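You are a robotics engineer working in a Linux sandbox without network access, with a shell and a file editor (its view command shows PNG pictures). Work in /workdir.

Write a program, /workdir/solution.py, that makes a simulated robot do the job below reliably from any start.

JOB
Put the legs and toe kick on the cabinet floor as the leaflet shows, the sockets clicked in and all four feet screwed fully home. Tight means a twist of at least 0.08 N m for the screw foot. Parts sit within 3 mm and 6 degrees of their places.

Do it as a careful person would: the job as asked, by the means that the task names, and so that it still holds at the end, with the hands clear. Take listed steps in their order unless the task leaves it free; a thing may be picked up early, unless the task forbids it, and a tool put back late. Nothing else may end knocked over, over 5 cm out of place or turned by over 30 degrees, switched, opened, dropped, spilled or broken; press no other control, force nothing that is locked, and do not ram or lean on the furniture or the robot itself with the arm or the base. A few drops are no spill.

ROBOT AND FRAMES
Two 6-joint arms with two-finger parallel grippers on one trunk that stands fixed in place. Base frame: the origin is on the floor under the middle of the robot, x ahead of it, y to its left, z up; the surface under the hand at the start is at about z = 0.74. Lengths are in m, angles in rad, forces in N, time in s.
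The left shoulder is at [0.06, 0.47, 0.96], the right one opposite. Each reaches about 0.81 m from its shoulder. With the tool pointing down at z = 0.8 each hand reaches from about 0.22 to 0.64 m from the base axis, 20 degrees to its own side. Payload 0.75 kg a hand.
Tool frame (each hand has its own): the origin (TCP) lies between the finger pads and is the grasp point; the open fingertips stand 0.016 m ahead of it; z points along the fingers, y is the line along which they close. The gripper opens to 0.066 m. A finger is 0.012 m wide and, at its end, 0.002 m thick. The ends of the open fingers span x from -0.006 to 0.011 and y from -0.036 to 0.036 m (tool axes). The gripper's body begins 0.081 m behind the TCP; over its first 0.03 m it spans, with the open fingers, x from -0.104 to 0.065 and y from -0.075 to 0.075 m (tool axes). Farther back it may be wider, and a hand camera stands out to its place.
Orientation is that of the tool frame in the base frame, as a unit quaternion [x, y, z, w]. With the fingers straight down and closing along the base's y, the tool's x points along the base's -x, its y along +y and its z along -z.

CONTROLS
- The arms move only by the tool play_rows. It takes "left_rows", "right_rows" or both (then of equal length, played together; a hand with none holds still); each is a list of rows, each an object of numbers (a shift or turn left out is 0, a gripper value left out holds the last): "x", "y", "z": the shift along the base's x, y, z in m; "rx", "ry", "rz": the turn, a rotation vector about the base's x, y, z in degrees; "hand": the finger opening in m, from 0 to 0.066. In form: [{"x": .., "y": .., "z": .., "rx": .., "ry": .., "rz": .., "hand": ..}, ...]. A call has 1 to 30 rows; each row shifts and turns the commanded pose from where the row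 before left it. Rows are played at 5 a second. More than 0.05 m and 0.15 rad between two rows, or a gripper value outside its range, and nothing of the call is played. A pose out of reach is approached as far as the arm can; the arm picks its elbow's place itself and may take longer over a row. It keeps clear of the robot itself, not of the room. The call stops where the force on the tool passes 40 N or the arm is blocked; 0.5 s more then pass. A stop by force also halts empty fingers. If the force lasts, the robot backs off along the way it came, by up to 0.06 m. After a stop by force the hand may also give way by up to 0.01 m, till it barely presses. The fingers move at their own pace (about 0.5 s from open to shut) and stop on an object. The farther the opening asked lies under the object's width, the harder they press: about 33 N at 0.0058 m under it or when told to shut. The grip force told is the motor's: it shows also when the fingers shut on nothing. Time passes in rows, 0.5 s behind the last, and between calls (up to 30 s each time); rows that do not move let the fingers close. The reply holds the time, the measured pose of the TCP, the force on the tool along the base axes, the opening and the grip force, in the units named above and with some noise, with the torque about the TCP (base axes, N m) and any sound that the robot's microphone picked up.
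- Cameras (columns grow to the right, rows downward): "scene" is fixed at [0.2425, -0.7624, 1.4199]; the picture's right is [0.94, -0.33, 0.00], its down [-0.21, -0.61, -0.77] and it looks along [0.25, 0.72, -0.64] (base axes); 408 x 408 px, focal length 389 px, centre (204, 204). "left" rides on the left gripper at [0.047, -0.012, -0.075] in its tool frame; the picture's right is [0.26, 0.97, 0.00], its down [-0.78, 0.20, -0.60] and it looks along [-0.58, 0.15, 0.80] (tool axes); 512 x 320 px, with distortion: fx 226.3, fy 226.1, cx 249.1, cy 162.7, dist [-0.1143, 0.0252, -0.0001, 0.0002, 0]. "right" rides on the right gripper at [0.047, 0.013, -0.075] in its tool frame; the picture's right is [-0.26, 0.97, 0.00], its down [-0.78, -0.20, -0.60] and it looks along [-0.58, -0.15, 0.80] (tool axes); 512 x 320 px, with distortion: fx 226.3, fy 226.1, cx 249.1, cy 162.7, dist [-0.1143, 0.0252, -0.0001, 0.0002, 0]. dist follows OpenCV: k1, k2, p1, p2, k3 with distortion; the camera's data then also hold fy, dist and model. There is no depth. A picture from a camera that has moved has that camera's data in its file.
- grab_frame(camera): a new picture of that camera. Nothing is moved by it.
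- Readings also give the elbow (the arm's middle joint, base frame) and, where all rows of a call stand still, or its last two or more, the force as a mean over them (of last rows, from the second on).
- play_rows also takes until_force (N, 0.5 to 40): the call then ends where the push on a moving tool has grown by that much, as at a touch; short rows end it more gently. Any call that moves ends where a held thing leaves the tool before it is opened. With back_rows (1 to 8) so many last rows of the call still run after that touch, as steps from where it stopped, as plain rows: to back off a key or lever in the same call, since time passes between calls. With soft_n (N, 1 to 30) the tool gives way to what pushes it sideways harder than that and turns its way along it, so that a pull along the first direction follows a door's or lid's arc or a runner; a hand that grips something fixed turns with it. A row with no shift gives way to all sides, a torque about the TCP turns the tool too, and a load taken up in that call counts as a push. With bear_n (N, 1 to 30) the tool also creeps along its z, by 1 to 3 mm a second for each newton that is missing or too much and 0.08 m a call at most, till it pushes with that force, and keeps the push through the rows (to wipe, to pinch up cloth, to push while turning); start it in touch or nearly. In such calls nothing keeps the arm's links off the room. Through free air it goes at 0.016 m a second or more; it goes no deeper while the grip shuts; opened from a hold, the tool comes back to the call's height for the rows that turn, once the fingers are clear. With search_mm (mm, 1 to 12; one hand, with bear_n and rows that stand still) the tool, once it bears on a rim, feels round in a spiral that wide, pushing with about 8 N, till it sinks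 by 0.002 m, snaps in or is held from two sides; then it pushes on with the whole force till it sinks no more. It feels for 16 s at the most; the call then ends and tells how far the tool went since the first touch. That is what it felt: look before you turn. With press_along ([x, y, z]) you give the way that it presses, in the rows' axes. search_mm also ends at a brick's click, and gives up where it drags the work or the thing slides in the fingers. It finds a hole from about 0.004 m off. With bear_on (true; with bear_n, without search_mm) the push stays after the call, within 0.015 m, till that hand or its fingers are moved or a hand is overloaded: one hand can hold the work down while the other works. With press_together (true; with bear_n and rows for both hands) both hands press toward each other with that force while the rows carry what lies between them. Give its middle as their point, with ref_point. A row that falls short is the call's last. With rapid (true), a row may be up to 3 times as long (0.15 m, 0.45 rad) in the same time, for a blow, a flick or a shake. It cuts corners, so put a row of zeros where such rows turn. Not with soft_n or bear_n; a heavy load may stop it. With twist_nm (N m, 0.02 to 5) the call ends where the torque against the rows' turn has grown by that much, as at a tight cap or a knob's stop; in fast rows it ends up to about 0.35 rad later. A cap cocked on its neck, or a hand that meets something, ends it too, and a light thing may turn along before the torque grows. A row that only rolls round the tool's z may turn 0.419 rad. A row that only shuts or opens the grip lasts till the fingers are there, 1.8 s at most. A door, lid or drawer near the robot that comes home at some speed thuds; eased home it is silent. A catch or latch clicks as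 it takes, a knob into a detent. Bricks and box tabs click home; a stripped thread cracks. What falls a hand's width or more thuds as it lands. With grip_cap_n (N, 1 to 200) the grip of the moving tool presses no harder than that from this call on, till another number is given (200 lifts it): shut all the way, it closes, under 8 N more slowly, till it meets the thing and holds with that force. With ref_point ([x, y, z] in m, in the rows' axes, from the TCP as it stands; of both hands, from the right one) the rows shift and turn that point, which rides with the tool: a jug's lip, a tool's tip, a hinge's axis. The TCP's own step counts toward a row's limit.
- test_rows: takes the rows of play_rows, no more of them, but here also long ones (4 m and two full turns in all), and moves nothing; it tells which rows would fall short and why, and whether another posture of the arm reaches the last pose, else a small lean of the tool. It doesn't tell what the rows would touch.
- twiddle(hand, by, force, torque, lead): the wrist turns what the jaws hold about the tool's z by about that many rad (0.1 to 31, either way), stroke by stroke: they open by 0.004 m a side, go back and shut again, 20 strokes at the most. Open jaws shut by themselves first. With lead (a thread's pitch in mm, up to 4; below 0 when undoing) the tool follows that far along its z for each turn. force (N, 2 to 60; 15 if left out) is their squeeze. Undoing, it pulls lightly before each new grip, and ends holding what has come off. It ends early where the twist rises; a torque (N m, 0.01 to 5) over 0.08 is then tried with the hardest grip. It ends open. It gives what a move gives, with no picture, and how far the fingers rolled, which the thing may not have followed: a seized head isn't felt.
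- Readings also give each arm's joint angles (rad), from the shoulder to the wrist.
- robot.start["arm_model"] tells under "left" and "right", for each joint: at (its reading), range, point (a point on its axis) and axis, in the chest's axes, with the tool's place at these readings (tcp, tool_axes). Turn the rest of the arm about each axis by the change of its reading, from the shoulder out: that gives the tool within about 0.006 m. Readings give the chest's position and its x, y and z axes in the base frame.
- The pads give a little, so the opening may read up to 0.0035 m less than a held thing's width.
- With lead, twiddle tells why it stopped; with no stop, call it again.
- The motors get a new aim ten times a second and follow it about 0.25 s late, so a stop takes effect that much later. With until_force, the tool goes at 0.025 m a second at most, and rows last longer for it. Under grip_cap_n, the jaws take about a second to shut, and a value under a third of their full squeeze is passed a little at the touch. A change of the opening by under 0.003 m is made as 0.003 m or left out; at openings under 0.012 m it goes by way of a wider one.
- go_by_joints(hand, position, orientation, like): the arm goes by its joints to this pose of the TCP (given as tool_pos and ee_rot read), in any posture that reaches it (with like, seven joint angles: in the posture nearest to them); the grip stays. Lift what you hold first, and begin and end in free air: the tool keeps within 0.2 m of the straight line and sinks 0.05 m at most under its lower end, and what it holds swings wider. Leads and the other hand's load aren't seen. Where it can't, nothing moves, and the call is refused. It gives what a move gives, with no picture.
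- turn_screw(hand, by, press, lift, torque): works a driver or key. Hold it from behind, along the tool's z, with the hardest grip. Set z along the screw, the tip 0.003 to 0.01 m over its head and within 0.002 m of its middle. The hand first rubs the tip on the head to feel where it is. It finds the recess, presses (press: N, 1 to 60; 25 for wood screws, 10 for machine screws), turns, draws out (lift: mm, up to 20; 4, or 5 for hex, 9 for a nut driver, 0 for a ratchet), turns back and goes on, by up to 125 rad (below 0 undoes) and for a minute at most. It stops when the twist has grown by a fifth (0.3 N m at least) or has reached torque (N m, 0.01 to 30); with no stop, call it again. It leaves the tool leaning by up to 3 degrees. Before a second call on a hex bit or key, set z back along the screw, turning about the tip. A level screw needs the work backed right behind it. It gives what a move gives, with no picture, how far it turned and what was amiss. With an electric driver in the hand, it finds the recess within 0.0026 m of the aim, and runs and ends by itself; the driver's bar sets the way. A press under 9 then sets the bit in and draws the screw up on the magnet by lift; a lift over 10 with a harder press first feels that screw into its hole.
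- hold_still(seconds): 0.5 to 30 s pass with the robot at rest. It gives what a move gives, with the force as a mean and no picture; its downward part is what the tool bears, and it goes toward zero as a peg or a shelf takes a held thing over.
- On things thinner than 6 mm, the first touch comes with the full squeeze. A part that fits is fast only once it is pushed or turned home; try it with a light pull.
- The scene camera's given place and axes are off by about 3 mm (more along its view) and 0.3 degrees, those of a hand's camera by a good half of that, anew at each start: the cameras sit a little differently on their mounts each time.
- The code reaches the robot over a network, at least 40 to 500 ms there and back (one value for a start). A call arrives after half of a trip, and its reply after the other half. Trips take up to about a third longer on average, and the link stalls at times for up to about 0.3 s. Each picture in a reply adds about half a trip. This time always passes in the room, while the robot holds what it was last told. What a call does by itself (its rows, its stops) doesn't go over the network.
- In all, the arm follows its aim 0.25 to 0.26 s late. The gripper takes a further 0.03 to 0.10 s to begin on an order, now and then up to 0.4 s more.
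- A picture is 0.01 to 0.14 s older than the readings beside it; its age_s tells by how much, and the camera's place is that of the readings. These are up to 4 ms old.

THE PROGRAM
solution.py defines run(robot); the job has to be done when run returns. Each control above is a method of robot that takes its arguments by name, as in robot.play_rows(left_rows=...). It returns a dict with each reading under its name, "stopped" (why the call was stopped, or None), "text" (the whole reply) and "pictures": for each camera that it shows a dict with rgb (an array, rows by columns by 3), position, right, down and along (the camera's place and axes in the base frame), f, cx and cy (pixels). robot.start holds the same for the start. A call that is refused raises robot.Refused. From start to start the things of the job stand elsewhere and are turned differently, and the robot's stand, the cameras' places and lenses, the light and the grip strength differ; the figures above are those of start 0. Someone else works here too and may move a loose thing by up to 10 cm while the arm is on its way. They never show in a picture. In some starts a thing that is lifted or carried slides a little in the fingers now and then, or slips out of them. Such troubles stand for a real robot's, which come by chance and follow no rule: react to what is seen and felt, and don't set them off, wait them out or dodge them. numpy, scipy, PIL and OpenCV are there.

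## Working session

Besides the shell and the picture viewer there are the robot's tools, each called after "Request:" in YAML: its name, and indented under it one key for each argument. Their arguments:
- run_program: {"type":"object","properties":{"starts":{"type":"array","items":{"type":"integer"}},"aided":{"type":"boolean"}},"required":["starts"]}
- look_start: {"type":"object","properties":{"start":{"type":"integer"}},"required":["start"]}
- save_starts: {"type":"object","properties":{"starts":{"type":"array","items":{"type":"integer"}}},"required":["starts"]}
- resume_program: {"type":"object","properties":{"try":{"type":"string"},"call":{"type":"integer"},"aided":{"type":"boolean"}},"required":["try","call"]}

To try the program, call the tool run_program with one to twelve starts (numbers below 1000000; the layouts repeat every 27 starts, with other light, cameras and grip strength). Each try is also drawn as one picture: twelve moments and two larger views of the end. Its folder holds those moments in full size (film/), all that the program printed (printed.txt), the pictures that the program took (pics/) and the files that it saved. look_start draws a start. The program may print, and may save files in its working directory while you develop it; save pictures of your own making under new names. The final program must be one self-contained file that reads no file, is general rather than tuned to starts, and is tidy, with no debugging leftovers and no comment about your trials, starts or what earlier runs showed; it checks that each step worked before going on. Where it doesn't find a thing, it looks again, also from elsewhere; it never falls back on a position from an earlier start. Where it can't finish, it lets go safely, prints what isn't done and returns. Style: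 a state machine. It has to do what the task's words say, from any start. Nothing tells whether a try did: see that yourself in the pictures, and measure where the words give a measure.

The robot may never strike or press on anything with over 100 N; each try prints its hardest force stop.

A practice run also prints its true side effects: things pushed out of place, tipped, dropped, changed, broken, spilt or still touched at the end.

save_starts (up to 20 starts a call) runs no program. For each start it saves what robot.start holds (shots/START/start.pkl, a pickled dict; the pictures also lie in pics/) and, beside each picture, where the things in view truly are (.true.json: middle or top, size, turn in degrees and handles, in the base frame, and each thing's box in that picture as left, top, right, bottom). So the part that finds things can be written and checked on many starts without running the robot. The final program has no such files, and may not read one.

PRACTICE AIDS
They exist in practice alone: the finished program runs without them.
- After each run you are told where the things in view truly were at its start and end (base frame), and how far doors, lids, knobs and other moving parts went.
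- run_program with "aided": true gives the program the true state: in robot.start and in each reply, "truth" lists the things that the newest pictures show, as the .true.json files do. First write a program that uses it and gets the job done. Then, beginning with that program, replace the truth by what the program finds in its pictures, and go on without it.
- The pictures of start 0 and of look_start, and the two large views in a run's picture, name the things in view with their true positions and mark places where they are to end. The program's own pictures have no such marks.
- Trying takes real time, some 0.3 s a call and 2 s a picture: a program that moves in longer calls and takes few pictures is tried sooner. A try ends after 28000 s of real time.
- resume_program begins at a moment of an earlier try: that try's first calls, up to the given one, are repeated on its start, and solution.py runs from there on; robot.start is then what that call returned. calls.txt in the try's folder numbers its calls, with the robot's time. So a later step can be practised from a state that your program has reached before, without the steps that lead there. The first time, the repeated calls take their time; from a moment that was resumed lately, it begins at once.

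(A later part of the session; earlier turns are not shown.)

```bash
cd /workdir && grep -n "STEP KICK call 365" -B12 -A40 runs/043_start21/log.txt | cut -c1-260
```

```text
26-      =fit_kick#365 <[658. 628. 740.] y-179.5 l0.0> share 0.58 n 519
27-      =fit_kick#365 <[568.7 311.4 741.9] y89.9 l40.4> share 0.84 n 1198
28-      =fit_kick#365 <[569.1 311.6 741.1] y-90.0 l40.4> share 0.74 n 1139
29-    =spot_kick#365 <[568.7 311.4 741.9] y89.9 l40.4>
30-    =fit_part#365 <[283.8 103.4 760.5] y0.0 l0.0> share 0.32 n 71
31-    =fit_part#365 <[412.8 111.7 761.5] y0.0 l0.0> share 0.48 n 300
32-    =fit_part#365 <[ 426.  -107.6  761.3] y0.0 l0.0> share 0.59 n 362
33-    =fit_part#365 <[ 411.5 -299.8  739.3] y0.0 l0.0> share 0.81 n 103
34-    =fit_part#365 <[ 455.8 -211.8  739.6] y0.0 l0.0> share 0.74 n 114
35-    =fit_part#365 <[ 644.7 -250.9  740.4] y0.0 l0.0> share 0.62 n 290
36-    =fit_part#365 <[ 433.2 -410.2  740.2] y0.0 l0.0> share 0.79 n 146
37-    = True
38:STEP KICK call 365 t836 cpu4
39-> pick_kick L <[ 0.  0. 70.] y-0.0 l0.0> <[ 0.  0. 70.] y-0.0 l0.0> #365
40-  #366 t847 r 30  p [ 297.4 -422.6 1018.8] F [11.6  4.1  5.7] M [-15.  30.  -5.] o66.0 
41-  #367 t848 r 4  p [ 297.  -422.7 1019.3] F [7.5 2.  2.3] M [-15.   9.   0.] o66.0 
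42-  #368 t853 l 18  p [463.8 349.1 979.5] F [-12.3   4.3  -2.3] M [14. 26.  0.] o66.0 
43-  =fit_kick#369 <[568.4 311.3 743.9] y90.3 l40.1> share 0.95 n 201
44-  =fit_kick#369 <[568.4 311.3 743.9] y90.3 l40.1> share 0.95 n 201
45-  #370 t860 l 30  p [519.3 298.7 848. ] F [ 0.9 -0.9  4.2] M [29.  2. 33.] o36.0 
46-  =fit_kick#371 <[569.4 310.2 743.2] y89.9 l40.5> share 0.95 n 55
47-  =fit_kick#371 <[568.3 311.2 744.5] y90.4 l40.2> share 0.95 n 256
48-  > approach L <[523.1 310.9 798. ] y90.4 l40.2> #371
49-    #372 t862 l 4  p [524.9 297.1 831.6] F [-15.3  10.5  26.4] M [-20.  39. -22.] o34.5 
50-    #373 t863 l 9  p [527.9 295.5 832.3] F [ 3.4 -2.   0.3] M [-8. 10. -2.] o35.7 stopped in row 4 (left hand): the force on the tool passed its limit at 40 N (the readings are from after the stop); the commanded pose is now the measured one
51-      #374 t864 l 4  p [523.  295.2 826.5] F [-8.9  0.8 22.8] M [50.  2. 31.] o32.5 
52-      #375 t866 l 3  p [508.5 305.5 784. ] F [-1.1  2.   6.5] M [ -9. -12. -18.] o34.8 
53-      #376 t867 l 3  p [515.1 298.4 789.4] F [-0.4  2.4 -2.4] M [-31.  20. -22.] o34.0 
54-      #377 t868 l 3  p [519.4 297.4 793.8] F [ 0.8 -0.4 -3. ] M [-14.  12. -10.] o34.0 
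55-    =settle#377 2.3
56-  #378 t870 l 4  p [519.1 297.6 793.7] F [ 0.2 -0.3 -0. ] M [-5.  6.  3.] o11.5 
57-  #379 t872 l 6  p [519.7 299.1 837.1] F [  0.8   0.5 -10.4] M [-32.  -4. -26.] o11.5 
58-> hang_kick L #379
59-  #380 t872 l 0  p [519.3 299.1 836.9] F [-1.5  2.3 -3.5] M [-31.   3. -28.] o11.5 
60-  #381 t879 l 30  p [490.8 204.5 966.9] F [-10.7   9.7  -2.9] M [ -6. -18. -14.] o11.5 
61-  #382 t886 l 30  p [379.9  63.  962.5] F [-9.8 16.  -6.8] M [-25. -25. -15.] o11.5 
62-  #383 t893 l 30  p [253.  -10.8 895.8] F [ 0.5 -1.9  3.7] M [41. 14.  3.] o11.5 
63-  > watch_kick L #383
64-    #384 t899 r 30  p [ 359.1 -312.4  988.6] F [-11.4  -4.1  -2.3] M [-17.  33.   9.] o66.0 
65-    #385 t903 r 16  p [ 384.8 -266.9  975.6] F [-11.1  -3.9   0. ] M [-9. 16. 13.] o66.0 
66-    =fit_floor#386 <[339.6  -1.8 739.4] y-86.5 l0.1> share 0.95 n 522
67-    #387 t910 r 30  p [ 212.  -262.1  979.6] F [8.6 5.7 4. ] M [-20.  33.  11.] o66.0 
68-    #388 t913 r 9  p [ 191.8 -268.8  972.8] F [8.1 6.7 3.5] M [-11.  19.   5.] o66.0 
69-    =fit_floor#389 <[340.2  -2.4 739.3] y-86.5 l0.2> share 0.98 n 357
70-    =fit_raised_kick#389 <[254.9  -6.4 833.1] y-86.5 l3.8> share 0.82 n 328
71-    = <[254.9  -6.4 833.1] y-86.5 l3.8>
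72-  #390 t914 l 4  p [253.8 -13.  881. ] F [-1.   0.9  4. ] M [42.  8. -1.] o11.5 
73-  =settle#390 1.0
74-    #391 t916 l 4  p [254.4 -14.2 876.3] F [-1.8  0.9  2.4] M [38.  7.  1.] o11.5 
75-    #392 t917 l 4  p [254.9 -14.5 872.6] F [ 1.  -3.7  4.9] M [64.  9.  2.] o11.5 
76-    #393 t919 l 4  p [254.7 -13.3 868.4] F [ 1.7 -3.2  5.9] M [66. 11.  0.] o11.5 
77-    #394 t920 l 4  p [253.  -12.6 863.2] F [-1.2  4.   3.7] M [45.  6.  2.] o11.5 
78-  =lower#394 -2.4
```

```bash
cd /workdir && cat src/60_plan.py
```

```text
# ---------------------------------------------------------------- planning

HOVER = 0.055          # how high the hand stands over a grasp to look at it
EASY_REACH = 0.555     # from the shoulder, for work with the fingers straight down
LEAST_GAP = 0.006
OVER_PARTS = TABLE + 0.125   # an empty hand at this height clears any standing part, known or not
KICK_OPENING = 0.036
STRAINED = 10.0        # the effort of a stretched arm, which is a last resort
TURNS = np.radians(np.arange(0, 360, 15))


class Scene:
    """What is known to be where."""

    def __init__(self):
        self.table = self.rack = self.floor = self.kick = None
        self.loose = []
        self.placed = set()       # (part, hole) that are in their place
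        self.turned = [0.0] * 4   # how far each foot has been screwed
        self.tight = set()        # holes whose foot is tight
        self.kick_hung = self.kick_down = False   # it is on the legs; it was seen to be all the way down

    def seat(self, part, hole):
        """Where a part sits over a hole, in the floor's frame."""
        sunk = THREAD_LENGTH * min(self.turned[hole] / THREAD_TURN, 1) if part is FOOT else 0
        return Pose(HOLES[hole] + (SEAT_HEIGHT[part] - sunk) * UP)

    def mounted(self, part, hole):
        return Thing(part, self.floor.pose @ self.seat(part, hole))

    def built(self, but_hole=None):
        """All that is on the floor already."""
        parts = [self.mounted(part, hole) for part, hole in product(PARTS, range(4))
                 if (part, hole) in self.placed and hole != but_hole]
        return parts + [Thing(KICK, self.floor.pose @ KICK_SEAT)] * self.kick_hung

    def movable(self, but=None):
        return [thing for thing in self.loose + [self.kick] if thing is not None and thing is not but]

    def things(self, but=None, but_hole=None):
        return [self.floor] + self.built(but_hole) + self.movable(but)

    def within_table(self, points):
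        """How far points are from the table's edges."""
        return -self.table.distance(points)

    def supports(self, spots):
        """Where things can stand: those spots that lie over the floor or the table, at the height of these."""
        on_floor = (abs(self.floor.pose.inverse @ spots) < FLOOR_HALF)[:, :2].all(1)
        return np.c_[spots[:, :2], TABLE + FLOOR_THICKNESS * on_floor][on_floor | (self.within_table(spots) > 0)]

    def open_holes(self, part):
        return [hole for hole in range(4) if (part, hole) not in self.placed]


def gap(points, things):
    """The least distance from these points to the table and the things."""
    points = points.reshape(-1, 3)
    least, points = points[:, 2].min() - TABLE, points[points[:, 2] < TABLE + 0.17]
    for thing in things:
        near = points[length(points[:, :2] - thing.pose.p[:2]) < thing.shape.radius + 0.04]
        least = min(least, thing.distance(near).min(initial=0.04))
    return least


def backed(tool, distance):
    return tool @ Pose([0, 0, -distance])


def over(tool, height=HOVER):
    return tool.shifted(height * UP)


def lookout(tool):
    """Where the hand stands back from a grasp, so that its camera sees the spot past the fingers."""
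    excess = max(np.pi - tool.lean - np.radians(50), 0)
    return backed(Pose(tool.p, matrix_of(excess * unit(np.cross(UP, tool.R[:, 2]))) @ tool.R), HOVER + 0.06 * excess)


def reach_to(arm, points):
    return length((points - arm.chain.shoulder.p)[..., :2])


def effort(arm, tool, opening, things):
    """How awkward it is to come to a tool pose from above; inf if impossible."""
    q = arm.chain.joints(tool, ELBOW_LEAST)
    if q is None or q[1] > SHOULDER_MOST or q[4] < WRIST_LEAST:
        return np.inf
    poses = [tool, over(tool, HOVER / 2), over(tool, 0.07), lookout(tool)]
    if any(arm.chain.joints(pose) is None for pose in poses[2:]):
        return np.inf
    room = gap(np.array([pose @ hand_shape(opening).skin for pose in poses]), things)
    if room < LEAST_GAP:
        return np.inf
    strain = 5 * max(0.95 - q[2], 0) + STRAINED * (q[2] < ELBOW_STRETCHED)
    return strain + 0.3 * abs(q[3]) + 0.1 * abs(q[5]) + 100 * max(0.018 - room, 0)


def part_grasp(part, tilt=0.0, short=0.0):
    """A tool pose in the part's frame, the fingers tilted from its axis about their closing line.

    Stopping short, to take the part's top with the very tips, gains a little reach.
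    """
    grasp = Pose(part.grip_height * UP, rot_y(-tilt) @ DOWN)
    return backed(Pose((part.height - 0.008) * UP, grasp.R), short) if short else grasp


def best_turn(arm, place, grasp, things, facing=None):
    """(effort, tool pose) for the best turn of a grasp about a round part's axis.

    facing is the side on which the camera is best placed.
    """
    away, options = place.p - arm.chain.shoulder.p, []
    for turn in TURNS + np.arctan2(away[1], away[0]) - (place @ grasp).yaw:
        tool = place @ Pose([0, 0, 0], rot_z(turn)) @ grasp
        cost = effort(arm, tool, OPEN, things)
        options.append((cost + (0 if facing is None else 1 - facing @ tool.R[:, 0]), tool))
    return min(options, key=lambda option: option[0])


def part_picks(arms, thing, things):
    """Ways to take a standing part, as (arm, tool pose), the steepest first."""
    strained = []
    for short, tilt in product((0, 0.01, 0.013, 0.016), np.radians([0, 15, 25, 35, 45, 51, 55, 59, 62, 65])):
        for arm in sorted(arms, key=lambda arm: reach_to(arm, thing.pose.p)):
            cost, tool = best_turn(arm, thing.pose, part_grasp(thing.shape, tilt, short), things)
            if cost < STRAINED and short < 0.012:
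                yield arm, tool
            elif cost < np.inf:
                strained.append((cost % STRAINED + 200 * short, arm, tool))
    yield from (option[1:] for option in sorted(strained, key=lambda option: option[0]))


def resting_places(scene, things):
    """Spots on the table or the floor where a small part can stand with room around it."""
    spots = lattice(np.arange(0.24, 0.59, 0.01), np.arange(-0.51, 0.52, 0.01), [TABLE])
    spots = spots[scene.within_table(spots) > 0.045]
    local = scene.floor.pose.inverse @ spots
    beyond = (abs(local) - FLOOR_HALF)[:, :2].max(1)
    on_floor = (beyond < -0.025) & (length(local[:, None] - HOLES).min(1) > 0.042)
    spots[on_floor, 2] += FLOOR_THICKNESS
    spots = spots[on_floor | (beyond > 0.045)]
    for thing in things + [scene.rack]:
        if thing is not scene.floor:
            spots = spots[np.min([thing.distance(spots + z * UP) for z in (0.002, 0.03)], 0) > 0.045]
    return spots


def plan_rest(scene, arm, thing, grasp, taker, toward, keep_out=()):
    """Where an arm should stand a part so that the taker can grasp it from straight above."""
    things = scene.things(but=thing)
    spots = resting_places(scene, things + list(keep_out))
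    spots = spots[(reach_to(taker, spots) < EASY_REACH) & (reach_to(arm, spots) < EASY_REACH + 0.2 * np.sin(
        np.arccos(abs(grasp.R[2, 2]))))]
    strain = sum(4 * abs(reach_to(a, spots) - 0.5) for a in {arm, taker})
    for spot in spots[np.argsort(length(spots - toward) + strain)][:80:2]:
        cost, tool = best_turn(arm, Pose(spot), grasp, things)
        if cost < 1.5 and best_turn(taker, Pose(spot), part_grasp(thing.shape), things)[0] < 1.5:
            return tool
    return None


def plan_move(scene, arms, thing, taker=None, toward=None, keep_out=()):
    """(arm, tool pose to pick, tool pose to set down) that bring a part within the taker's easy reach."""
    for arm, pick in islice(part_picks(arms, thing, scene.things(but=thing)), 4):
        rest = plan_rest(scene, arm, thing, thing.pose.inverse @ pick, taker or arm,
                         thing.pose.p if toward is None else toward, keep_out)
        if rest is not None:
            return arm, pick, rest
    return None


def in_the_way(scene, arms, thing):
    """The loose things that keep the hands from a part, and the room that a hand needs there."""
    for arm, tool in part_picks(arms, thing, [scene.floor] + scene.built()):
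        hands = [Thing(hand_shape(OPEN), pose) for pose in (tool, over(tool), lookout(tool))]
        points = np.array([hand.skin for hand in hands])
        room = Thing(Shape("room", [Box(points.min((0, 1)), points.max((0, 1)))]), Pose([0, 0, 0]))
        return [other for other in scene.movable(but=thing) if gap(points, [other]) < LEAST_GAP], [room]
    return [], []


def worst_reach(arms, floor):
    return np.min([reach_to(arm, floor @ HOLES) for arm in arms], 0).max()


def floor_way(start, goal):
    """Poses of the floor on its way to a goal: first slid, then turned."""
    way = start.way_to(goal)
    slides = np.linspace(0, 1, 2 + int(length(way[:3]) / 0.01))[1:]
    turns = np.linspace(0, 1, 2 + int(length(way[3:]) / 0.05))[1:]
    return [start.nudged(way * np.repeat([a, b], 3)) for a, b in [(a, 0) for a in slides] + [(1, b) for b in turns]]


def plan_floor(scene, arms):
    """(way, things that block it) to a pose of the floor where all of its holes are in easy reach."""
    start, options = scene.floor.pose, []
    for x, y, lean, yaw in product(np.arange(0.35, 0.42, 0.005), np.arange(-0.08, 0.081, 0.01),
                                   np.radians([-10, -5, 0, 5, 10]), (-np.pi / 2, np.pi / 2)):
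        goal = upright(x, y, yaw=yaw + lean)
        reach, turn = worst_reach(arms, goal), abs(wrap(goal.yaw - start.yaw))
        if reach < EASY_REACH - 0.005 and scene.within_table(goal @ HOLES).min() > 0.025:
            options.append((40 * max(reach - 0.53, 0) + 2 * length(goal.p - start.p) + turn + abs(lean) + (yaw > 0), goal))
    standing = [thing for thing in scene.movable() if thing.pose.p[2] < TABLE + 0.009] + [scene.rack]
    needed = [min(scene.floor.distance(thing.skin).min() - 0.002, 0.02) for thing in standing]
    best = (np.inf, None, None)
    for cost, goal in sorted(options, key=lambda option: option[0]):
        if cost >= best[0]:
            break
        way = floor_way(start, goal)
        blockers = [thing for thing, least in zip(standing, needed)
                    if FLOOR.distance(np.array([pose.inverse @ thing.skin for pose in way])).min() < least]
        if scene.rack not in blockers and cost + 0.6 * len(blockers) < best[0]:
            best = (cost + 0.6 * len(blockers), way, blockers)
    return best[1:]


def plan_handle(scene, arms, way):
    """(arm, hole, grasp in the floor's frame) of a socket by which the floor can be led along a way."""
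    options = []
    for arm, hole, turn in product(arms, range(4), TURNS):
        if (SOCKET, hole) in scene.placed:
            grasp = scene.seat(SOCKET, hole) @ Pose([0, 0, 0], rot_z(turn)) @ part_grasp(SOCKET)
            costs = [effort(arm, scene.floor.pose @ grasp, OPEN, scene.things(but_hole=hole))]
            costs += [effort(arm, pose @ grasp, OPEN, scene.movable()) for pose in way[::-3]]
            if max(costs) < np.inf:
                rolls = [arm.chain.solve(pose @ grasp)[5] for pose in [scene.floor.pose] + way]
                if abs(np.diff(rolls)).max() < 1:
                    options.append((max(costs) + 1 - unit(HOLES[hole]) @ grasp.R[:, 0], arm, hole, grasp))
    return min(options, key=lambda option: option[0])[1:] if options else None


def kick_grasp(along, tilt, flip=0.0, lean=0.0):
    """A tool pose on the board's top edge: tilted in the board's plane, leaning out of it.

    A leaning hand goes deeper, since the edge comes down as the board turns in line with the fingers.
    """
    height = (KICK.height - 0.012) * (1 + np.cos(lean)) / 2
    return Pose([along, 0, height], rot_x(lean) @ rot_y(-tilt) @ rot_z(flip) @ DOWN)


def ring_grasp(ring, slope, spin, flip):
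    """A tool pose across one of the rings, sloping from its axis away from the board."""
    return Pose(RINGS.pieces[ring].middle, rot_z(spin) @ rot_x(-slope) @ rot_z(np.pi / 2 + flip) @ DOWN)


def by_ring(grasp):
    return grasp.p[1] > RING_OFFSET / 2


def kick_opening(grasp):
    """On the board it is narrow, to stay clear of the rings, but wider for a hand that leans."""
    return OPEN if by_ring(grasp) else round(KICK_OPENING + 0.03 * abs(grasp.R[1, 2]), 3)


def kick_effort(arm, pose, grasp, things):
    tool = pose @ grasp
    body = tool @ np.vstack([piece.skin for piece in hand_shape(KICK_OPENING).pieces[4:]])
    if arm.chain.joints(tool) is None or gap(body, [Thing(KICK, pose)]) < LEAST_GAP:
        return np.inf
    return effort(arm, tool, kick_opening(grasp), things + [Thing(BOARD if by_ring(grasp) else RINGS, pose)])


def hanging_grasps(scene, arms):
    """(effort, arm, grasp) for the balanced grasps by which the toe kick can be lowered over the legs."""
    seat, things = scene.floor.pose @ KICK_SEAT, scene.things(but=scene.kick)
    options = [(kick_effort(arm, seat, grasp, things) + abs(tilt), arm, grasp) for arm in arms
               for tilt, flip in product(np.radians(np.arange(-40, 41, 10)), (0, np.pi))
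               for grasp in [kick_grasp(0, tilt, flip)]]
    return sorted([option for option in options if option[0] < np.inf], key=lambda option: option[0])


def plan_hanging(scene, grasps, pose):
    """The best of these (effort, arm, grasp) that also takes the toe kick from a pose."""
    things = scene.things(but=scene.kick)
    options = [(cost + kick_effort(arm, pose, grasp, things), arm, grasp) for cost, arm, grasp in grasps]
    return min([option for option in options if option[0] < 3], key=lambda option: option[0], default=None)


def kick_picks(scene, arms, alongs, leans):
    """(effort, arm, grasp, grasp once the board has come in line with the fingers), the best first."""
    picks, things = [], scene.things(but=scene.kick)
    for arm, along, tilt, flip, lean in product(arms, both_ways(alongs), np.radians(np.arange(-60, 61, 10)),
                                                (0, np.pi), np.radians(both_ways(leans))):
        grasp = kick_grasp(along, tilt, flip, lean)
        cost = kick_effort(arm, scene.kick.pose, grasp, things) + 12 * abs(along) + abs(tilt) + 12 * lean ** 2
        if cost < np.inf:
            picks.append((cost, arm, grasp, kick_grasp(along, tilt, flip) if abs(lean) > 0.1 else grasp))
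    return sorted(picks, key=lambda pick: pick[0])


def ring_picks(scene, arms):
    """The same for taking a toe kick that lies on its face by one of its rings."""
    picks, things = [], scene.things(but=scene.kick)
    for arm, ring, slope, spin, flip in product(arms, (0, 1), np.radians([30, 45, 60]), np.radians(both_ways([0, 15, 30])),
                                                (0, np.pi)):
        grasp = ring_grasp(ring, slope, spin, flip)
        cost = kick_effort(arm, scene.kick.pose, grasp, things) + abs(spin) + slope
        if cost < np.inf:
            picks.append((cost, arm, grasp, grasp))
    return sorted(picks, key=lambda pick: pick[0])


def plan_kick_slide(scene, picks):
    """(effort, arm, grasp, grasp once shut, way) that draws the toe kick lengthwise, by its end, to an arm's side.

    The way's last pose lies so much nearer that the hand can stand the board upright there.
    """
    fixed = [scene.floor] + scene.built()
    for cost, arm, grasp, held in picks:
        outward, shoulder = unit(grasp.p * [1, 0, 0]), scene.kick.pose.inverse @ arm.chain.shoulder.p
        way = [scene.kick.pose @ Pose(outward * step) for step in np.arange(0, shoulder @ outward - 0.19, 0.01)]
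        if len(way) < 4 or any(kick_effort(arm, pose, grasp, fixed) == np.inf for pose in way[::-3]):
            continue
        for nearer in np.arange(0, 0.1, 0.01):
            rest = way[-1] @ Pose([0, np.sign(shoulder[1]) * nearer, 0])
            if nearer and gap(over(rest, 0.02) @ KICK.skin, fixed + [scene.rack]) < LEAST_GAP:
                break
            if scene.within_table(rest @ KICK.skin).min() > 0.02 and (
                    held is grasp or kick_effort(arm, rest, held, fixed) < STRAINED):
                return cost + 1, arm, grasp, held, way + [rest]
    return None


def plan_kick_move(scene, arms, picks, keep_out):
    """(arm, grasp, grasp once shut, resting pose, things in the way) to carry the toe kick to where it is easy to take."""
    kick, fixed, options = scene.kick, [scene.floor] + scene.built(), []
    grasps = hanging_grasps(scene, arms)
    for x, y, yaw in product(np.arange(0.28, 0.6, 0.015), np.arange(-0.45, 0.46, 0.03), TURNS):
        pose = upright(x, y, yaw=yaw)
        ends = pose @ KICK.skin[[0, len(KICK.pieces[0].skin) - 1]]
        reach = min(reach_to(arm, pose.p) for arm in arms)
        if scene.within_table(ends).min() > 0.03 and ends[:, 0].max() < 0.64 and reach < 0.66:
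            options.append((3 * length(pose.p - kick.pose.p) + 0.4 * abs(wrap(yaw - kick.pose.yaw))
                            + 8 * max(reach - 0.55, 0), pose))
    best = (np.inf,)
    for cost, pose in sorted(options, key=lambda option: option[0]):
        if cost >= best[0]:
            break
        skin = pose @ KICK.skin
        if min(thing.distance(skin).min() for thing in [scene.floor, scene.rack, *keep_out]) < 0.016:
            continue
        blockers = [thing for thing in scene.loose if thing.distance(skin).min() < 0.02]
        others = fixed + [thing for thing in scene.loose if thing not in blockers]
        cost += 1.5 * len(blockers)
        if cost >= best[0] or min(thing.distance(skin).min() for thing in fixed) < 0.016:
            continue
        setting = [(extra - picks[0][0] + kick_effort(arm, pose, held, others), arm, grasp, held)
                   for extra, arm, grasp, held in picks[:4]]
        extra, arm, grasp, held = min(setting, key=lambda option: option[0])
        if cost + extra < best[0]:
            cost += extra + min([more + kick_effort(taker, pose, final, others) for more, taker, final in grasps],
                                default=0)
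            if cost < best[0]:
                best = (cost, arm, grasp, held, pose, blockers)
    return best[1:] or None


def watching_posts(scene, arm):
    """Two tool poses, on the arm's own side of the floor, from which its camera sees the front legs."""
    middle, posts = scene.floor.pose @ HOLES[:2].mean(0) + [0, 0.05 * arm.side, 0], []
    for bearing in np.radians([65, 115]):
        away = np.array([np.cos(bearing), arm.side * np.sin(bearing), 0])
        place = middle * [1, 1, 0] + 0.23 * away + 0.98 * UP
        posts.append(Pose(place, rot_z(np.arctan2(-away[1], -away[0])) @ rot_y(-0.6) @ DOWN))
    return posts


def route(arm, goal, things, margin):
    """Joint paths (up, across, down) that take the hand and its load to a goal, as low as is clear."""
    start, chain, body = arm.pose, arm.chain, arm.body

    def raised(pose, z):
        inward = unit((chain.shoulder.p - pose.p) * [1, 1, 0])
        for pull in np.arange(0, 0.15, 0.005):
            higher = pose.shifted(max(z - pose.p[2], 0) * UP + pull * inward)
            if chain.joints(higher, ELBOW_ON_THE_WAY) is not None:
                return higher
        return pose

    def room(path):
        return gap(np.array([chain.pose(q) @ body for q in path]), things)

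    def shaft(low, high):
        return [chain.solve(low.nudged(low.way_to(high) * t)) for t in np.linspace(0, 1, 2 + int(length(high.p - low.p) / 0.02))]

    best = (-np.inf, None)
    for z in np.arange(min(start.p[2], goal.p[2]) if arm.carried else OVER_PARTS, 1.07, 0.012):
        up, down = shaft(start, raised(start, z)), shaft(goal, raised(goal, z))[::-1]
        level = list(np.linspace(up[-1], down[0], 2 + int(abs(down[0] - up[-1]).max() / 0.05)))
        spare = min(room(level) - margin, room(up) - min(margin, room(up[:1]) - 0.003),
                    room(down) - min(margin, room(down[-1:]) - 0.003))
        best = max(best, (spare, up[1:] + up[-1:] * 2 + level[1:] + level[-1:] * 2 + down[1:]), key=lambda b: b[0])
        if spare >= 0:
            break
    if best[0] < LEAST_GAP - margin:
        raise Trouble(f"the {arm.name} hand has no clear way")
    return best[1]
```

```bash
cd /workdir && cat src/55_finders.py src/40_arm.py
```

```text
def likeness(shape, colour):
    """How much each pixel looks like that shape's material, from 0 to 1."""
    green = colour[..., 1] + 0.01
    red, blue = colour[..., 0] / green, colour[..., 2] / green
    if shape is KICK:
        return ramp(red, 1.16, 1.24) * ramp(-blue, -0.95, -0.89) * ramp(-green, -1.5, -1.3)
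    if shape is FOOT:
        grey = ramp(0.25 * red + 0.75 * blue, 1.02, 1.055) * ramp(-red, -1.3, -1.2)
        return grey * ramp(green, 0.42, 0.52) * ramp(-green, -1.75, -1.5)
    return ramp(-green, -0.68, -0.52)


def contrast(shape, colour):
    """An image that falls where the shape's outline is crossed outward."""
    if shape in (KICK, BOARD):
        return colour * [1, 1, 1.5]
    if shape is RINGS:
        return colour @ [-2.16, 0, 3]
    if shape is FOOT:
        return 4 * (colour @ [-0.25, -0.45, 1]) / np.sqrt(np.maximum(colour[..., 1], 0.3))
    return -colour.mean(-1)


def sights_of(shape, views, others=()):
    return [(shape, view, view.hiding(contrast(shape, view.colour), others)) for view in views]


def part_scores(shape, views, others, spots):
    """For each spot, how well the pictures show the part standing there."""
    inside = np.vstack([piece.middle + circle(8) * (piece.radius - 0.003) + z * UP for piece in shape.pieces
                        if piece.radius > 0.015 for z in np.array([-1, 1]) * (piece.half - 0.002)])
    widest = max(shape.pieces, key=lambda piece: piece.radius)
    levels = widest.middle + np.linspace(-0.8, 0.8, 3)[:, None] * widest.half * UP
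    images = [view.hiding(likeness(shape, view.colour), others) for view in views]
    middle = mean_seen(np.array([sample(image, view.pixels(spots + widest.middle)) for view, image in zip(views, images)]))
    likely, scores, weights = spots[middle > 0.4], [], []
    for view, image in zip(views, images):
        aside = unit(np.cross(UP, likely - view.pose.p))[:, None] * (widest.radius + 0.005)
        outside = np.concatenate([levels + aside, levels - aside], 1)
        within, beyond = (sample(image, view.pixels(likely[:, None] + probes)).T for probes in (inside, outside))
        scores.append(mean_seen(within, len(inside) * 0.6) ** 2 - 0.7 * mean_seen(beyond, 2))
        weights.append(1 / length(likely - view.pose.p) ** 2)
    result = np.zeros(len(spots))
    weights = np.where(np.isnan(scores), 0, weights)
    result[middle > 0.4] = np.nansum(weights * scores, 0) / (weights.sum(0) + 1)
    return result


def fit_part(shape, guess, views, others=(), spread=(0.005, 0.005, 0.001), reaches=(5, 3, 2)):
    return Fit(sights_of(shape, views, others), guess, FREE_TWISTS[:3], spread, reaches)


def spot_parts(shape, views, others, spots, count, least=0.45):
    """Up to count parts of one kind that stand at any of these spots."""
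    scores, found = part_scores(shape, views, others, spots), []
    while len(found) < count and scores.max() > least:
        best = spots[scores.argmax()]
        fit = fit_part(shape, Pose(best), views, others)
        if fit.share > 0.38:
            found.append(Thing(shape, fit.pose))
        scores[length(spots - best) < 0.035] = 0
    return found


def fit_kick(guess, views, others=()):
    """The toe kick as it rests on the table; only a fallen one may be at any lean."""
    twists = LEVEL_TWISTS if stands(guess) else FREE_TWISTS
    return Fit(sights_of(KICK, views, others), guess, twists, twists @ np.repeat([0.01, 0.05], 3), (8, 8, 5, 3, 2, 2))


def fit_raised_kick(guesses, views):
    """The toe kick over the floor, where its rings show more plainly than its wood."""
    sights = sights_of(BOARD, views) + sights_of(RINGS, views)
    fits = [Fit(sights, guess, FREE_TWISTS, (0.004, 0.004, 0.004, 0.03, 0.03, 0.02), (8, 5, 3, 2, 2)) for guess in guesses]
    return max(fits, key=lambda fit: fit.count)


def ring_rise(mouth, views):
    """How far above its place a white ring of the toe kick is seen on its black leg; NaN if it is not there."""
    rises, depth, scores, weights = np.arange(-0.006, KICK_RISE, 0.0005), RING_HIGH - RING_LOW, [], []
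    for view in views:
        image, toward = view.hiding(ramp(view.colour[..., 2], 0.5, 1.6)), unit((view.pose.p - mouth) * [1, 1, 0])
        facing = np.array([rot_z(angle) @ toward for angle in np.linspace(-0.8, 0.8, 9)])[:, None]
        under, low, top, above = (sample(image, view.pixels(mouth + radius * facing + (z + rises[:, None]) * UP))
                                  for radius, z in ((0.0215, -0.003), (0.0215, 0.003), (0.0195, depth), (0.016, depth + 0.003)))
        scores.append(np.nan_to_num(mean_seen(np.maximum(low - under, 0) + np.maximum(top - above, 0), 5)) / 2)
        weights.append(scores[-1].max() ** 2 / length(view.pose.p - mouth) ** 2 + 1e-9)
    score = np.average(scores, 0, weights)
    return np.average(rises, weights=np.maximum(score - 0.8 * score.max(), 0)) if score.max() > 0.22 else np.nan


def spot_hung_kick(seat, views):
    """The pose of the toe kick if it is on the legs, all the way down or not."""
    first, second = (ring_rise(mouth, views) for mouth in seat @ RING_MOUTHS)
    if np.isnan(first + second):
        return None
    slant = (first - second) / length(RING_MOUTHS[1] - RING_MOUTHS[0])
    fit = fit_raised_kick([seat @ Pose((first + second) / 2 * UP, rot_y(slant))], views)
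    return fit.pose if fit.share > 0.5 else None


def kick_miss(seat, pose):
    """How far the toe kick is seen from its seat; its lean counts too, and its height is the least sure."""
    middle = RING_MOUTHS.mean(0)
    return max(length((pose @ middle - seat @ middle) * [1, 1, 0.5]), 0.04 * pose.lean)


def spot_board(views, images, roll):
    """Rough pose of a long brown board that rests on the table, rolled by this angle from upright."""
    def strip(y, weight, surround, local):
        beyond = (abs(local - [0, y, 0]) - BOARD.pieces[0].half)[:, :2].max(1)
        return np.select([beyond < 0, beyond < 0.016], [weight, surround]) / (beyond < 0).sum()

    rest, layers = Pose(0.006 * abs(np.sin(roll)) * UP, rot_x(roll)), []
    for height, *weights in ((0.02, 1, 0), (0.076, 1, -0.2), (0.1, -0.5, 0)):
        _, y, z = rest @ (height * UP)
        layers.append((from_above(views, images, z) ** 2, partial(strip, y, *weights)))
    return best_match(layers) @ rest


def spot_kick(views, others=()):
    """The pose of the toe kick: standing, leaning on its rings or on its face, or somewhere between."""
    images, fits = [view.hiding(likeness(KICK, view.colour), others) for view in views], []
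    for roll in np.radians([0, -41, 90, -65, 20]):
        board, middle = spot_board(views, images, roll), BOARD.pieces[0].middle
        guesses = [board @ Pose(middle - R @ middle, R) for R in (np.eye(3), rot_x(np.pi), rot_y(np.pi), rot_z(np.pi))]
        fits += [fit_kick(guess, views, others) for guess in guesses if guess.lean < 2]
        best = max(fits, key=lambda fit: fit.share * (fit.count > 150))
        if best.share > 0.65:
            break
    return best.pose if best.share > 0.55 and best.count > 150 else None


def fit_carried(view, carried):
    """Where a part sits between the pads, in the tool frame; it may have slid or turned there."""
    x, y, z = view.tool.R.T
    sights = sights_of(carried.shape, [view])
    axis, best = carried.pose.R[:, 2], None
    centred = Pose(carried.pose.p * [1, 0, 1], matrix_of(np.cross(axis, axis * [1, 0, 1])) @ carried.pose.R)
    for slide, turn in product((0, 0.006, 0.012, -0.006), (0, 0.15, -0.15, 0.3, -0.3)):
        guess = view.tool @ Pose([0, 0, slide], rot_y(turn)) @ centred
        twists = np.array([[*axis, 0, 0, 0] for axis in (x, y, z)]
                          + [[*np.cross(axis, guess.p - view.tool.p), *axis] for axis in (x, y)])
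        fit = Fit(sights, guess, twists, (0.002, 0.001, 0.002, 0.01, 0.03), (10, 6, 4, 2, 2))
        if best is None or fit.share > best.share + 0.05:
            best = fit
        if best.share > 0.75:
            break
    return view.tool.inverse @ best.pose if best.share > 0.35 else None


# ---------------------------------------------------------------- arms

UPPER_ARM, ELBOW_SET = np.hypot(0.05955, 0.3), np.arctan2(0.05955, 0.3)
FOREARM, WRIST_TO_TCP = 0.3, 0.1997
JOINT_LOW = np.array([-2.9, -1.2, 0.42, -2.9, -1.7, -2.95])
JOINT_HIGH = np.array([2.9, 1.24, 2.9, 2.9, 2.1, 2.95])
SHOULDER_MOST, WRIST_LEAST = 1.21, 0.11
# The straighter the elbow, the larger is the force that the joints' friction reads as.
ELBOW_LEAST, ELBOW_STRETCHED, ELBOW_ON_THE_WAY = 0.58, 0.8, 0.84
STIFFNESS = np.array([32, 200, 170, 7.8, 28, 7.8])
RELUCTANCE = np.array([0.05, 0.1, 0.04, 0.03, 0.03, 0.01])
QUIVER = 0.001 * UP    # a row that shifts this little makes the arm take up small turns in full
OPEN = 0.066
# How far the true arm may differ from its readings: joint zeros, bending under its own weight,
# link lengths, lean and place of the shoulder, place and aim of the camera.
ERROR_SPREAD = np.repeat([0.02, 0.05, 0.02, 0.01, 0.003, 0.006, 0.006, 0.002, 0.005], [3, 3, 2, 2, 2, 2, 3, 3, 3])


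def weight_on(q):
    """Measures of the gravity torque on the second to fifth joint."""
    upper, fore = q[1] + ELBOW_SET, q[1] + q[2]
    hand = np.cos(q[4]) * np.sin(fore) + np.sin(q[4]) * np.cos(q[3]) * np.cos(fore)
    elbow = 1.27 * FOREARM * np.sin(fore) + 0.054 * hand
    return np.array([2.05 * UPPER_ARM * np.sin(upper) + elbow, elbow,
                     -np.sin(q[3]) * np.sin(q[4]) * np.sin(fore),
                     np.cos(q[4]) * np.cos(q[3]) * np.sin(fore) + np.sin(q[4]) * np.cos(fore)])


def sag(q):
    """How far the joints hang beyond their aim."""
    return np.array([0, 0.005 + 0.026 * weight_on(q)[0], 0.006, 0, 0, 0])


def stiction(q):
    """How far the aim must lead a joint before it moves."""
    return np.array([0.003, 0.008 + 0.014 * weight_on(q)[0], 0.006, 0.003, 0.003, 0.004])


class Chain:
    """Kinematics of one arm, from its joint readings to its tool, with a set of errors."""

    def __init__(self, side, errors=0 * ERROR_SPREAD):
        self.errors = errors
        self.shoulder = Pose(errors[14:17] + [0.06, 0.47 * side, 0.96], matrix_of([*errors[12:14], 0]))
        self.upper, self.fore = UPPER_ARM + errors[10], FOREARM + errors[11]

    def bend(self, q):
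        return self.errors[:6] + np.r_[0, self.errors[6:10] * (weight_on(q) - [0.6, 0.35, 0, 0]), 0]

    def pose(self, q):
        q = q + self.bend(q)
        upper, fore = (rot_z(q[0]) @ rot_y(q[1] + angle) for angle in (ELBOW_SET, q[2]))
        hand = fore @ rot_z(q[3]) @ rot_y(q[4]) @ rot_z(q[5])
        return self.shoulder @ Pose((self.upper * upper + self.fore * fore + WRIST_TO_TCP * hand)[:, 2], hand)

    def wrist(self, q):
        return self.pose(q) @ [0, 0, -WRIST_TO_TCP]

    def solve(self, pose):
        """Joint readings for a tool pose, elbow up; a stretched arm if it is too far."""
        pose = self.shoulder.inverse @ pose
        wrist = pose @ [0, 0, -WRIST_TO_TCP]
        cosine = (wrist @ wrist - self.upper ** 2 - self.fore ** 2) / (2 * self.upper * self.fore)
        elbow = np.arccos(np.clip(cosine, -1, 1))
        upper = (np.arctan2(length(wrist[:2]), wrist[2])
                 - np.arctan2(self.fore * np.sin(elbow), self.upper + self.fore * np.cos(elbow)))
        swing = np.arctan2(wrist[1], wrist[0])
        hand = (rot_z(swing) @ rot_y(upper + elbow)).T @ pose.R
        q = np.array([swing, upper - ELBOW_SET, elbow + ELBOW_SET, np.arctan2(hand[1, 2], hand[0, 2]),
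                      np.arccos(np.clip(hand[2, 2], -1, 1)), np.arctan2(hand[2, 1], -hand[2, 0])])
        return q - self.bend(q - self.bend(q))

    def joints(self, pose, elbow=0.0):
        """As solve, but None where the arm cannot take that pose with its elbow bent so far."""
        q = self.solve(pose)
        return q if np.all((q > JOINT_LOW) & (q < JOINT_HIGH)) and q[2] > elbow else None

    def slopes(self, q, tip=Pose([0, 0, 0])):
        """How a frame on the tool shifts and turns with each joint."""
        here = self.pose(q) @ tip
        return np.array([here.way_to(self.pose(q + 1e-4 * d) @ tip) / 1e-4 for d in np.eye(6)]).T


def camera_pose(picture):
    axes = np.array([picture["right"], picture["down"], picture["along"]], float).T
    return Pose(picture["position"], Rotation.from_matrix(axes).as_matrix())


class Arm:
    """One arm: its readings, and moves that allow for the sag and friction of its joints."""

    def __init__(self, robot, name):
        self.robot, self.name = robot, name
        self.side = 1 if name == "left" else -1
        self.ideal = self.chain = Chain(self.side)
        self.heard, self.mat = "", None
        self.carried = None  # a Thing whose pose is in the tool frame
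        self.note(robot.start)
        self.mount = self.ideal.pose(self.q).inverse @ camera_pose(robot.start["pictures"][name])
        self.aim, self.lead = self.q - sag(self.q), np.zeros(6)
        self.adrift = True   # the commanded pose is not known exactly, as after a stop

    def note(self, reply):
        self.q = self.ideal.solve(Pose(reply[self.name + "_tool_pos"],
                                       Rotation.from_quat(reply[self.name + "_ee_rot"]).as_matrix()))
        self.opening = reply[self.name + "_opening"]
        self.force = np.array(reply.get(self.name + "_mean force", reply[self.name + "_contact_force"]))
        self.heard += " ".join(line for line in reply["text"].split("\n") if "heard" in line)

    @property
    def pose(self):
        return self.chain.pose(self.q)

    @property
    def body(self):
        """Points on the hand and its load, in the tool frame."""
        if not self.carried:
            return hand_shape(OPEN).skin
        return np.vstack([hand_shape(round(self.opening, 3)).skin, self.carried.skin])

    def camera_on(self, chain):
        """The camera's pose in the tool frame."""
        return self.mount.nudged(chain.errors[17:])

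    def stance(self, place, tilt=0.0):
        """Tool pose at a place, fingers down but tilted away from the shoulder."""
        away = place - self.chain.shoulder.p
        return Pose(place, rot_z(np.arctan2(away[1], away[0])) @ rot_y(-tilt) @ DOWN)

    def viewpoint(self, target, height, tilt, spin, lean=0):
        """A tool pose at a height from which the camera sees a spot of the table past the fingers.

        The angles are in degrees and mirrored for the right arm; the tilt grows until the arm reaches.
        """
        target = np.array([*target[:2], TABLE])
        for angle in np.radians(np.arange(tilt, 70, 5)):
            R = self.stance(target, angle).R @ rot_x(np.radians(lean * self.side)) @ rot_z(np.radians(-spin * self.side))
            eye, sight = R @ self.mount.p, R @ self.mount.R @ [0, -0.3, 1]
            pose = Pose(target - eye - sight * (TABLE - height - eye[2]) / sight[2], R)
            if self.chain.joints(pose, ELBOW_ON_THE_WAY) is not None:
                return pose
        return None

    def engage(self):
        """Command a known pose, which all later rows count from."""
        self.aim, self.lead, self.adrift = self.q - sag(self.q), np.zeros(6), False
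        pose = self.ideal.pose(self.aim)
        self.note(self.robot.go_by_joints(hand=self.name, position=pose.p.tolist(),
                                          orientation=Rotation.from_matrix(pose.R).as_quat().tolist()))

    def play(self, aims, hand=None, rest=0, **options):
        """Command these joint aims one after another; returns why that was stopped, if it was."""
        steps, last = [], self.aim
        for aim in aims:
            way = self.ideal.pose(last).way_to(self.ideal.pose(aim))
            turn = 0.13 if abs(aim - last)[:5].any() else 0.3
            count = 1 + int(max(length(way[:3]) / 0.04, length(way[3:]) / turn, abs(aim - last).max() / turn))
            steps += list(np.linspace(last, aim, count + 1)[1:])
            last = aim
        if rest:
            steps += [self.ideal.solve(self.ideal.pose(last).shifted(QUIVER))] + [last] * rest
        for first in range(0, len(steps), 30):
            rows = []
            for aim in steps[first:first + 30]:
                way = self.ideal.pose(self.aim).way_to(self.ideal.pose(aim))
                rows.append(dict(zip(("x", "y", "z", "rx", "ry", "rz"), np.r_[way[:3], np.degrees(way[3:])].tolist())))
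                self.lead = np.clip(self.lead + aim + sag(aim) - self.aim - sag(self.aim), -stiction(aim), stiction(aim))
                self.aim = aim
            if hand is not None:
                rows[0]["hand"] = float(hand)
            reply = self.robot.play_rows(**{self.name + "_rows": rows}, **options)
            self.note(reply)
            if reply["stopped"]:
                self.aim, self.lead, self.adrift = self.q.copy(), np.zeros(6), True
            if self.carried and self.opening < self.carried.shape.grip_width - 0.006:
                lost, self.carried = self.carried, None
                raise Trouble(f"the {lost.shape.name} slipped out of the {self.name} hand")
            if reply["stopped"]:
                return reply["stopped"]
        return None

    def stairs(self, path):
        """The path as (joints, heading), with shoulder and elbow taking turns where the arm is stretched.

        There their friction reads as a force that stops the arm, unless both bear the same way:
        up (heading -1) or down (1). Small changes of the elbow, which hardly shift the tool, are left out.
        """
        def with_arm(q, shoulder, elbow):
            moved = np.r_[q[0], shoulder, elbow, q[3:]]
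            return self.chain.solve(self.chain.pose(q).shifted(self.chain.wrist(moved) - self.chain.wrist(q)))

        steps = [(self.q, 0)]
        for q in path:
            last = steps[-1][0]
            if min(last[2], q[2]) > ELBOW_STRETCHED - 0.02:
                steps.append((q, 0))
                continue
            if abs(q - last)[2] < 0.03:
                q = with_arm(q, q[1] + (q - last)[2] / 2, last[2])
            marks = np.linspace(last, q, 2 + int(abs(q - last)[2] / 0.08))
            for before, after in zip(marks, marks[1:]):
                corner = with_arm(after, *np.minimum(before, after)[1:3])
                for heading, start, end in ((-1, before, corner), (1, corner, after)):
                    if (way := abs(end - start)[1:3].max()) > 0.0015:
                        steps += [steps[-1]] + [(start, heading)] * 2 if steps[-1][1] != heading else []
                        steps += [(step, heading) for step in np.linspace(start, end, 2 + int(way / 0.025))[1:]]
            steps.append((q, steps[-1][1]))
        return steps[1:]

    def follow(self, path, **options):
        """Bring the joints themselves along a path, by aims that lead them."""
        aims, last, aim, lead = [], self.q, self.aim, self.lead
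        for q, heading in self.stairs(path):
            moves = abs(q - last) > 0.0015
            needed = np.where(moves, np.sign(q - last) * stiction(q), lead)
            if heading:
                needed[1:3] = heading * np.where(moves, stiction(q), np.maximum(heading * lead, 0.6 * stiction(q)))[1:3]
            aim = aim + (q - last) * moves + 0.85 * (needed - lead) - (sag(q) - sag(last))
            aims.append(aim)
            last, lead = np.where(moves, q, last), needed
        stopped = self.play(aims, **options)
        if not stopped:
            self.lead = lead
        return stopped

    def line(self, start, goal, step=0.02):
        """Joint path for a straight way of the tool, or None if part of it is out of reach."""
        way = start.way_to(goal)
        count = 1 + int(max(length(way[:3]) / step, length(way[3:]) / 0.12))
        path = [self.chain.joints(start.nudged(way * (i + 1) / count)) for i in range(count)]
        return None if any(q is None for q in path) else path

    def move(self, goal, step=0.02, **options):
        path = self.line(self.pose, goal, step)
        if path is None:
            raise Trouble(f"the {self.name} arm does not reach a pose")
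        return self.follow(path, **options)

    def settle(self, goal, tip=(0, 0, 0), within=0.0012, tries=4):
        """Correct until a tip on the tool is where the goal puts it; returns the miss.

        The joints do not take small steps well, so a slight lean is accepted to spare them.
        """
        tip = Pose(tip)
        weights = np.array([1, 1, 0.4] + [0.04 + 0.4 * length(tip.p[:2])] * 3)
        for left in range(tries, -1, -1):
            miss = weights * (self.pose @ tip).way_to(goal @ tip)
            if length(miss) < within or not left:
                return length(miss)
            slopes = weights[:, None] * self.chain.slopes(self.q, tip)
            step = np.linalg.solve(slopes.T @ slopes + np.diag(RELUCTANCE ** 2), slopes.T @ miss)
            self.follow([self.q + step], rest=1)

    def lower(self, goal, tip, stride=0.005):
        """Steer a tip straight down, step by step, until it is held up; returns the height that is left."""
        def height():
            return (self.pose @ tip - goal @ tip)[2]

        while (before := height()) > 0.0015:
            step = min(stride, before + 0.001)
            R = self.pose.nudged(0.3 * self.pose.way_to(goal)).R
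            if self.move(Pose(goal @ tip + (before - step) * UP - R @ tip, R), step=0.003, rest=1):
                break
            if before - height() < 0.25 * step:
                break
        return height()

    def set_fingers(self, opening):
        self.play([], hand=opening, rest=3)

    def press(self, force):
        """Press straight down with about this force, from where the tool is; 0 eases off."""
        give = -self.chain.slopes(self.q)[2] / STIFFNESS
        lead = np.sign(give * force) * stiction(self.q) * (abs(give) > 2e-4)
        return self.play([self.q - sag(self.q) + give * force + lead], rest=2)

    def roll(self, angle):
        """Turn the last joint alone to this reading."""
        return self.play([np.r_[self.aim[:5], angle]])

    def turn_pressing(self, force, rolls, twist):
        """Keep up a push along the fingers while the last joint goes through these readings, or until it meets a twist."""
        return self.press(0.7 * force) or self.play([self.aim] * 3 + [np.r_[self.aim[:5], roll] for roll in rolls],
                                                    bear_n=force, twist_nm=twist)
```

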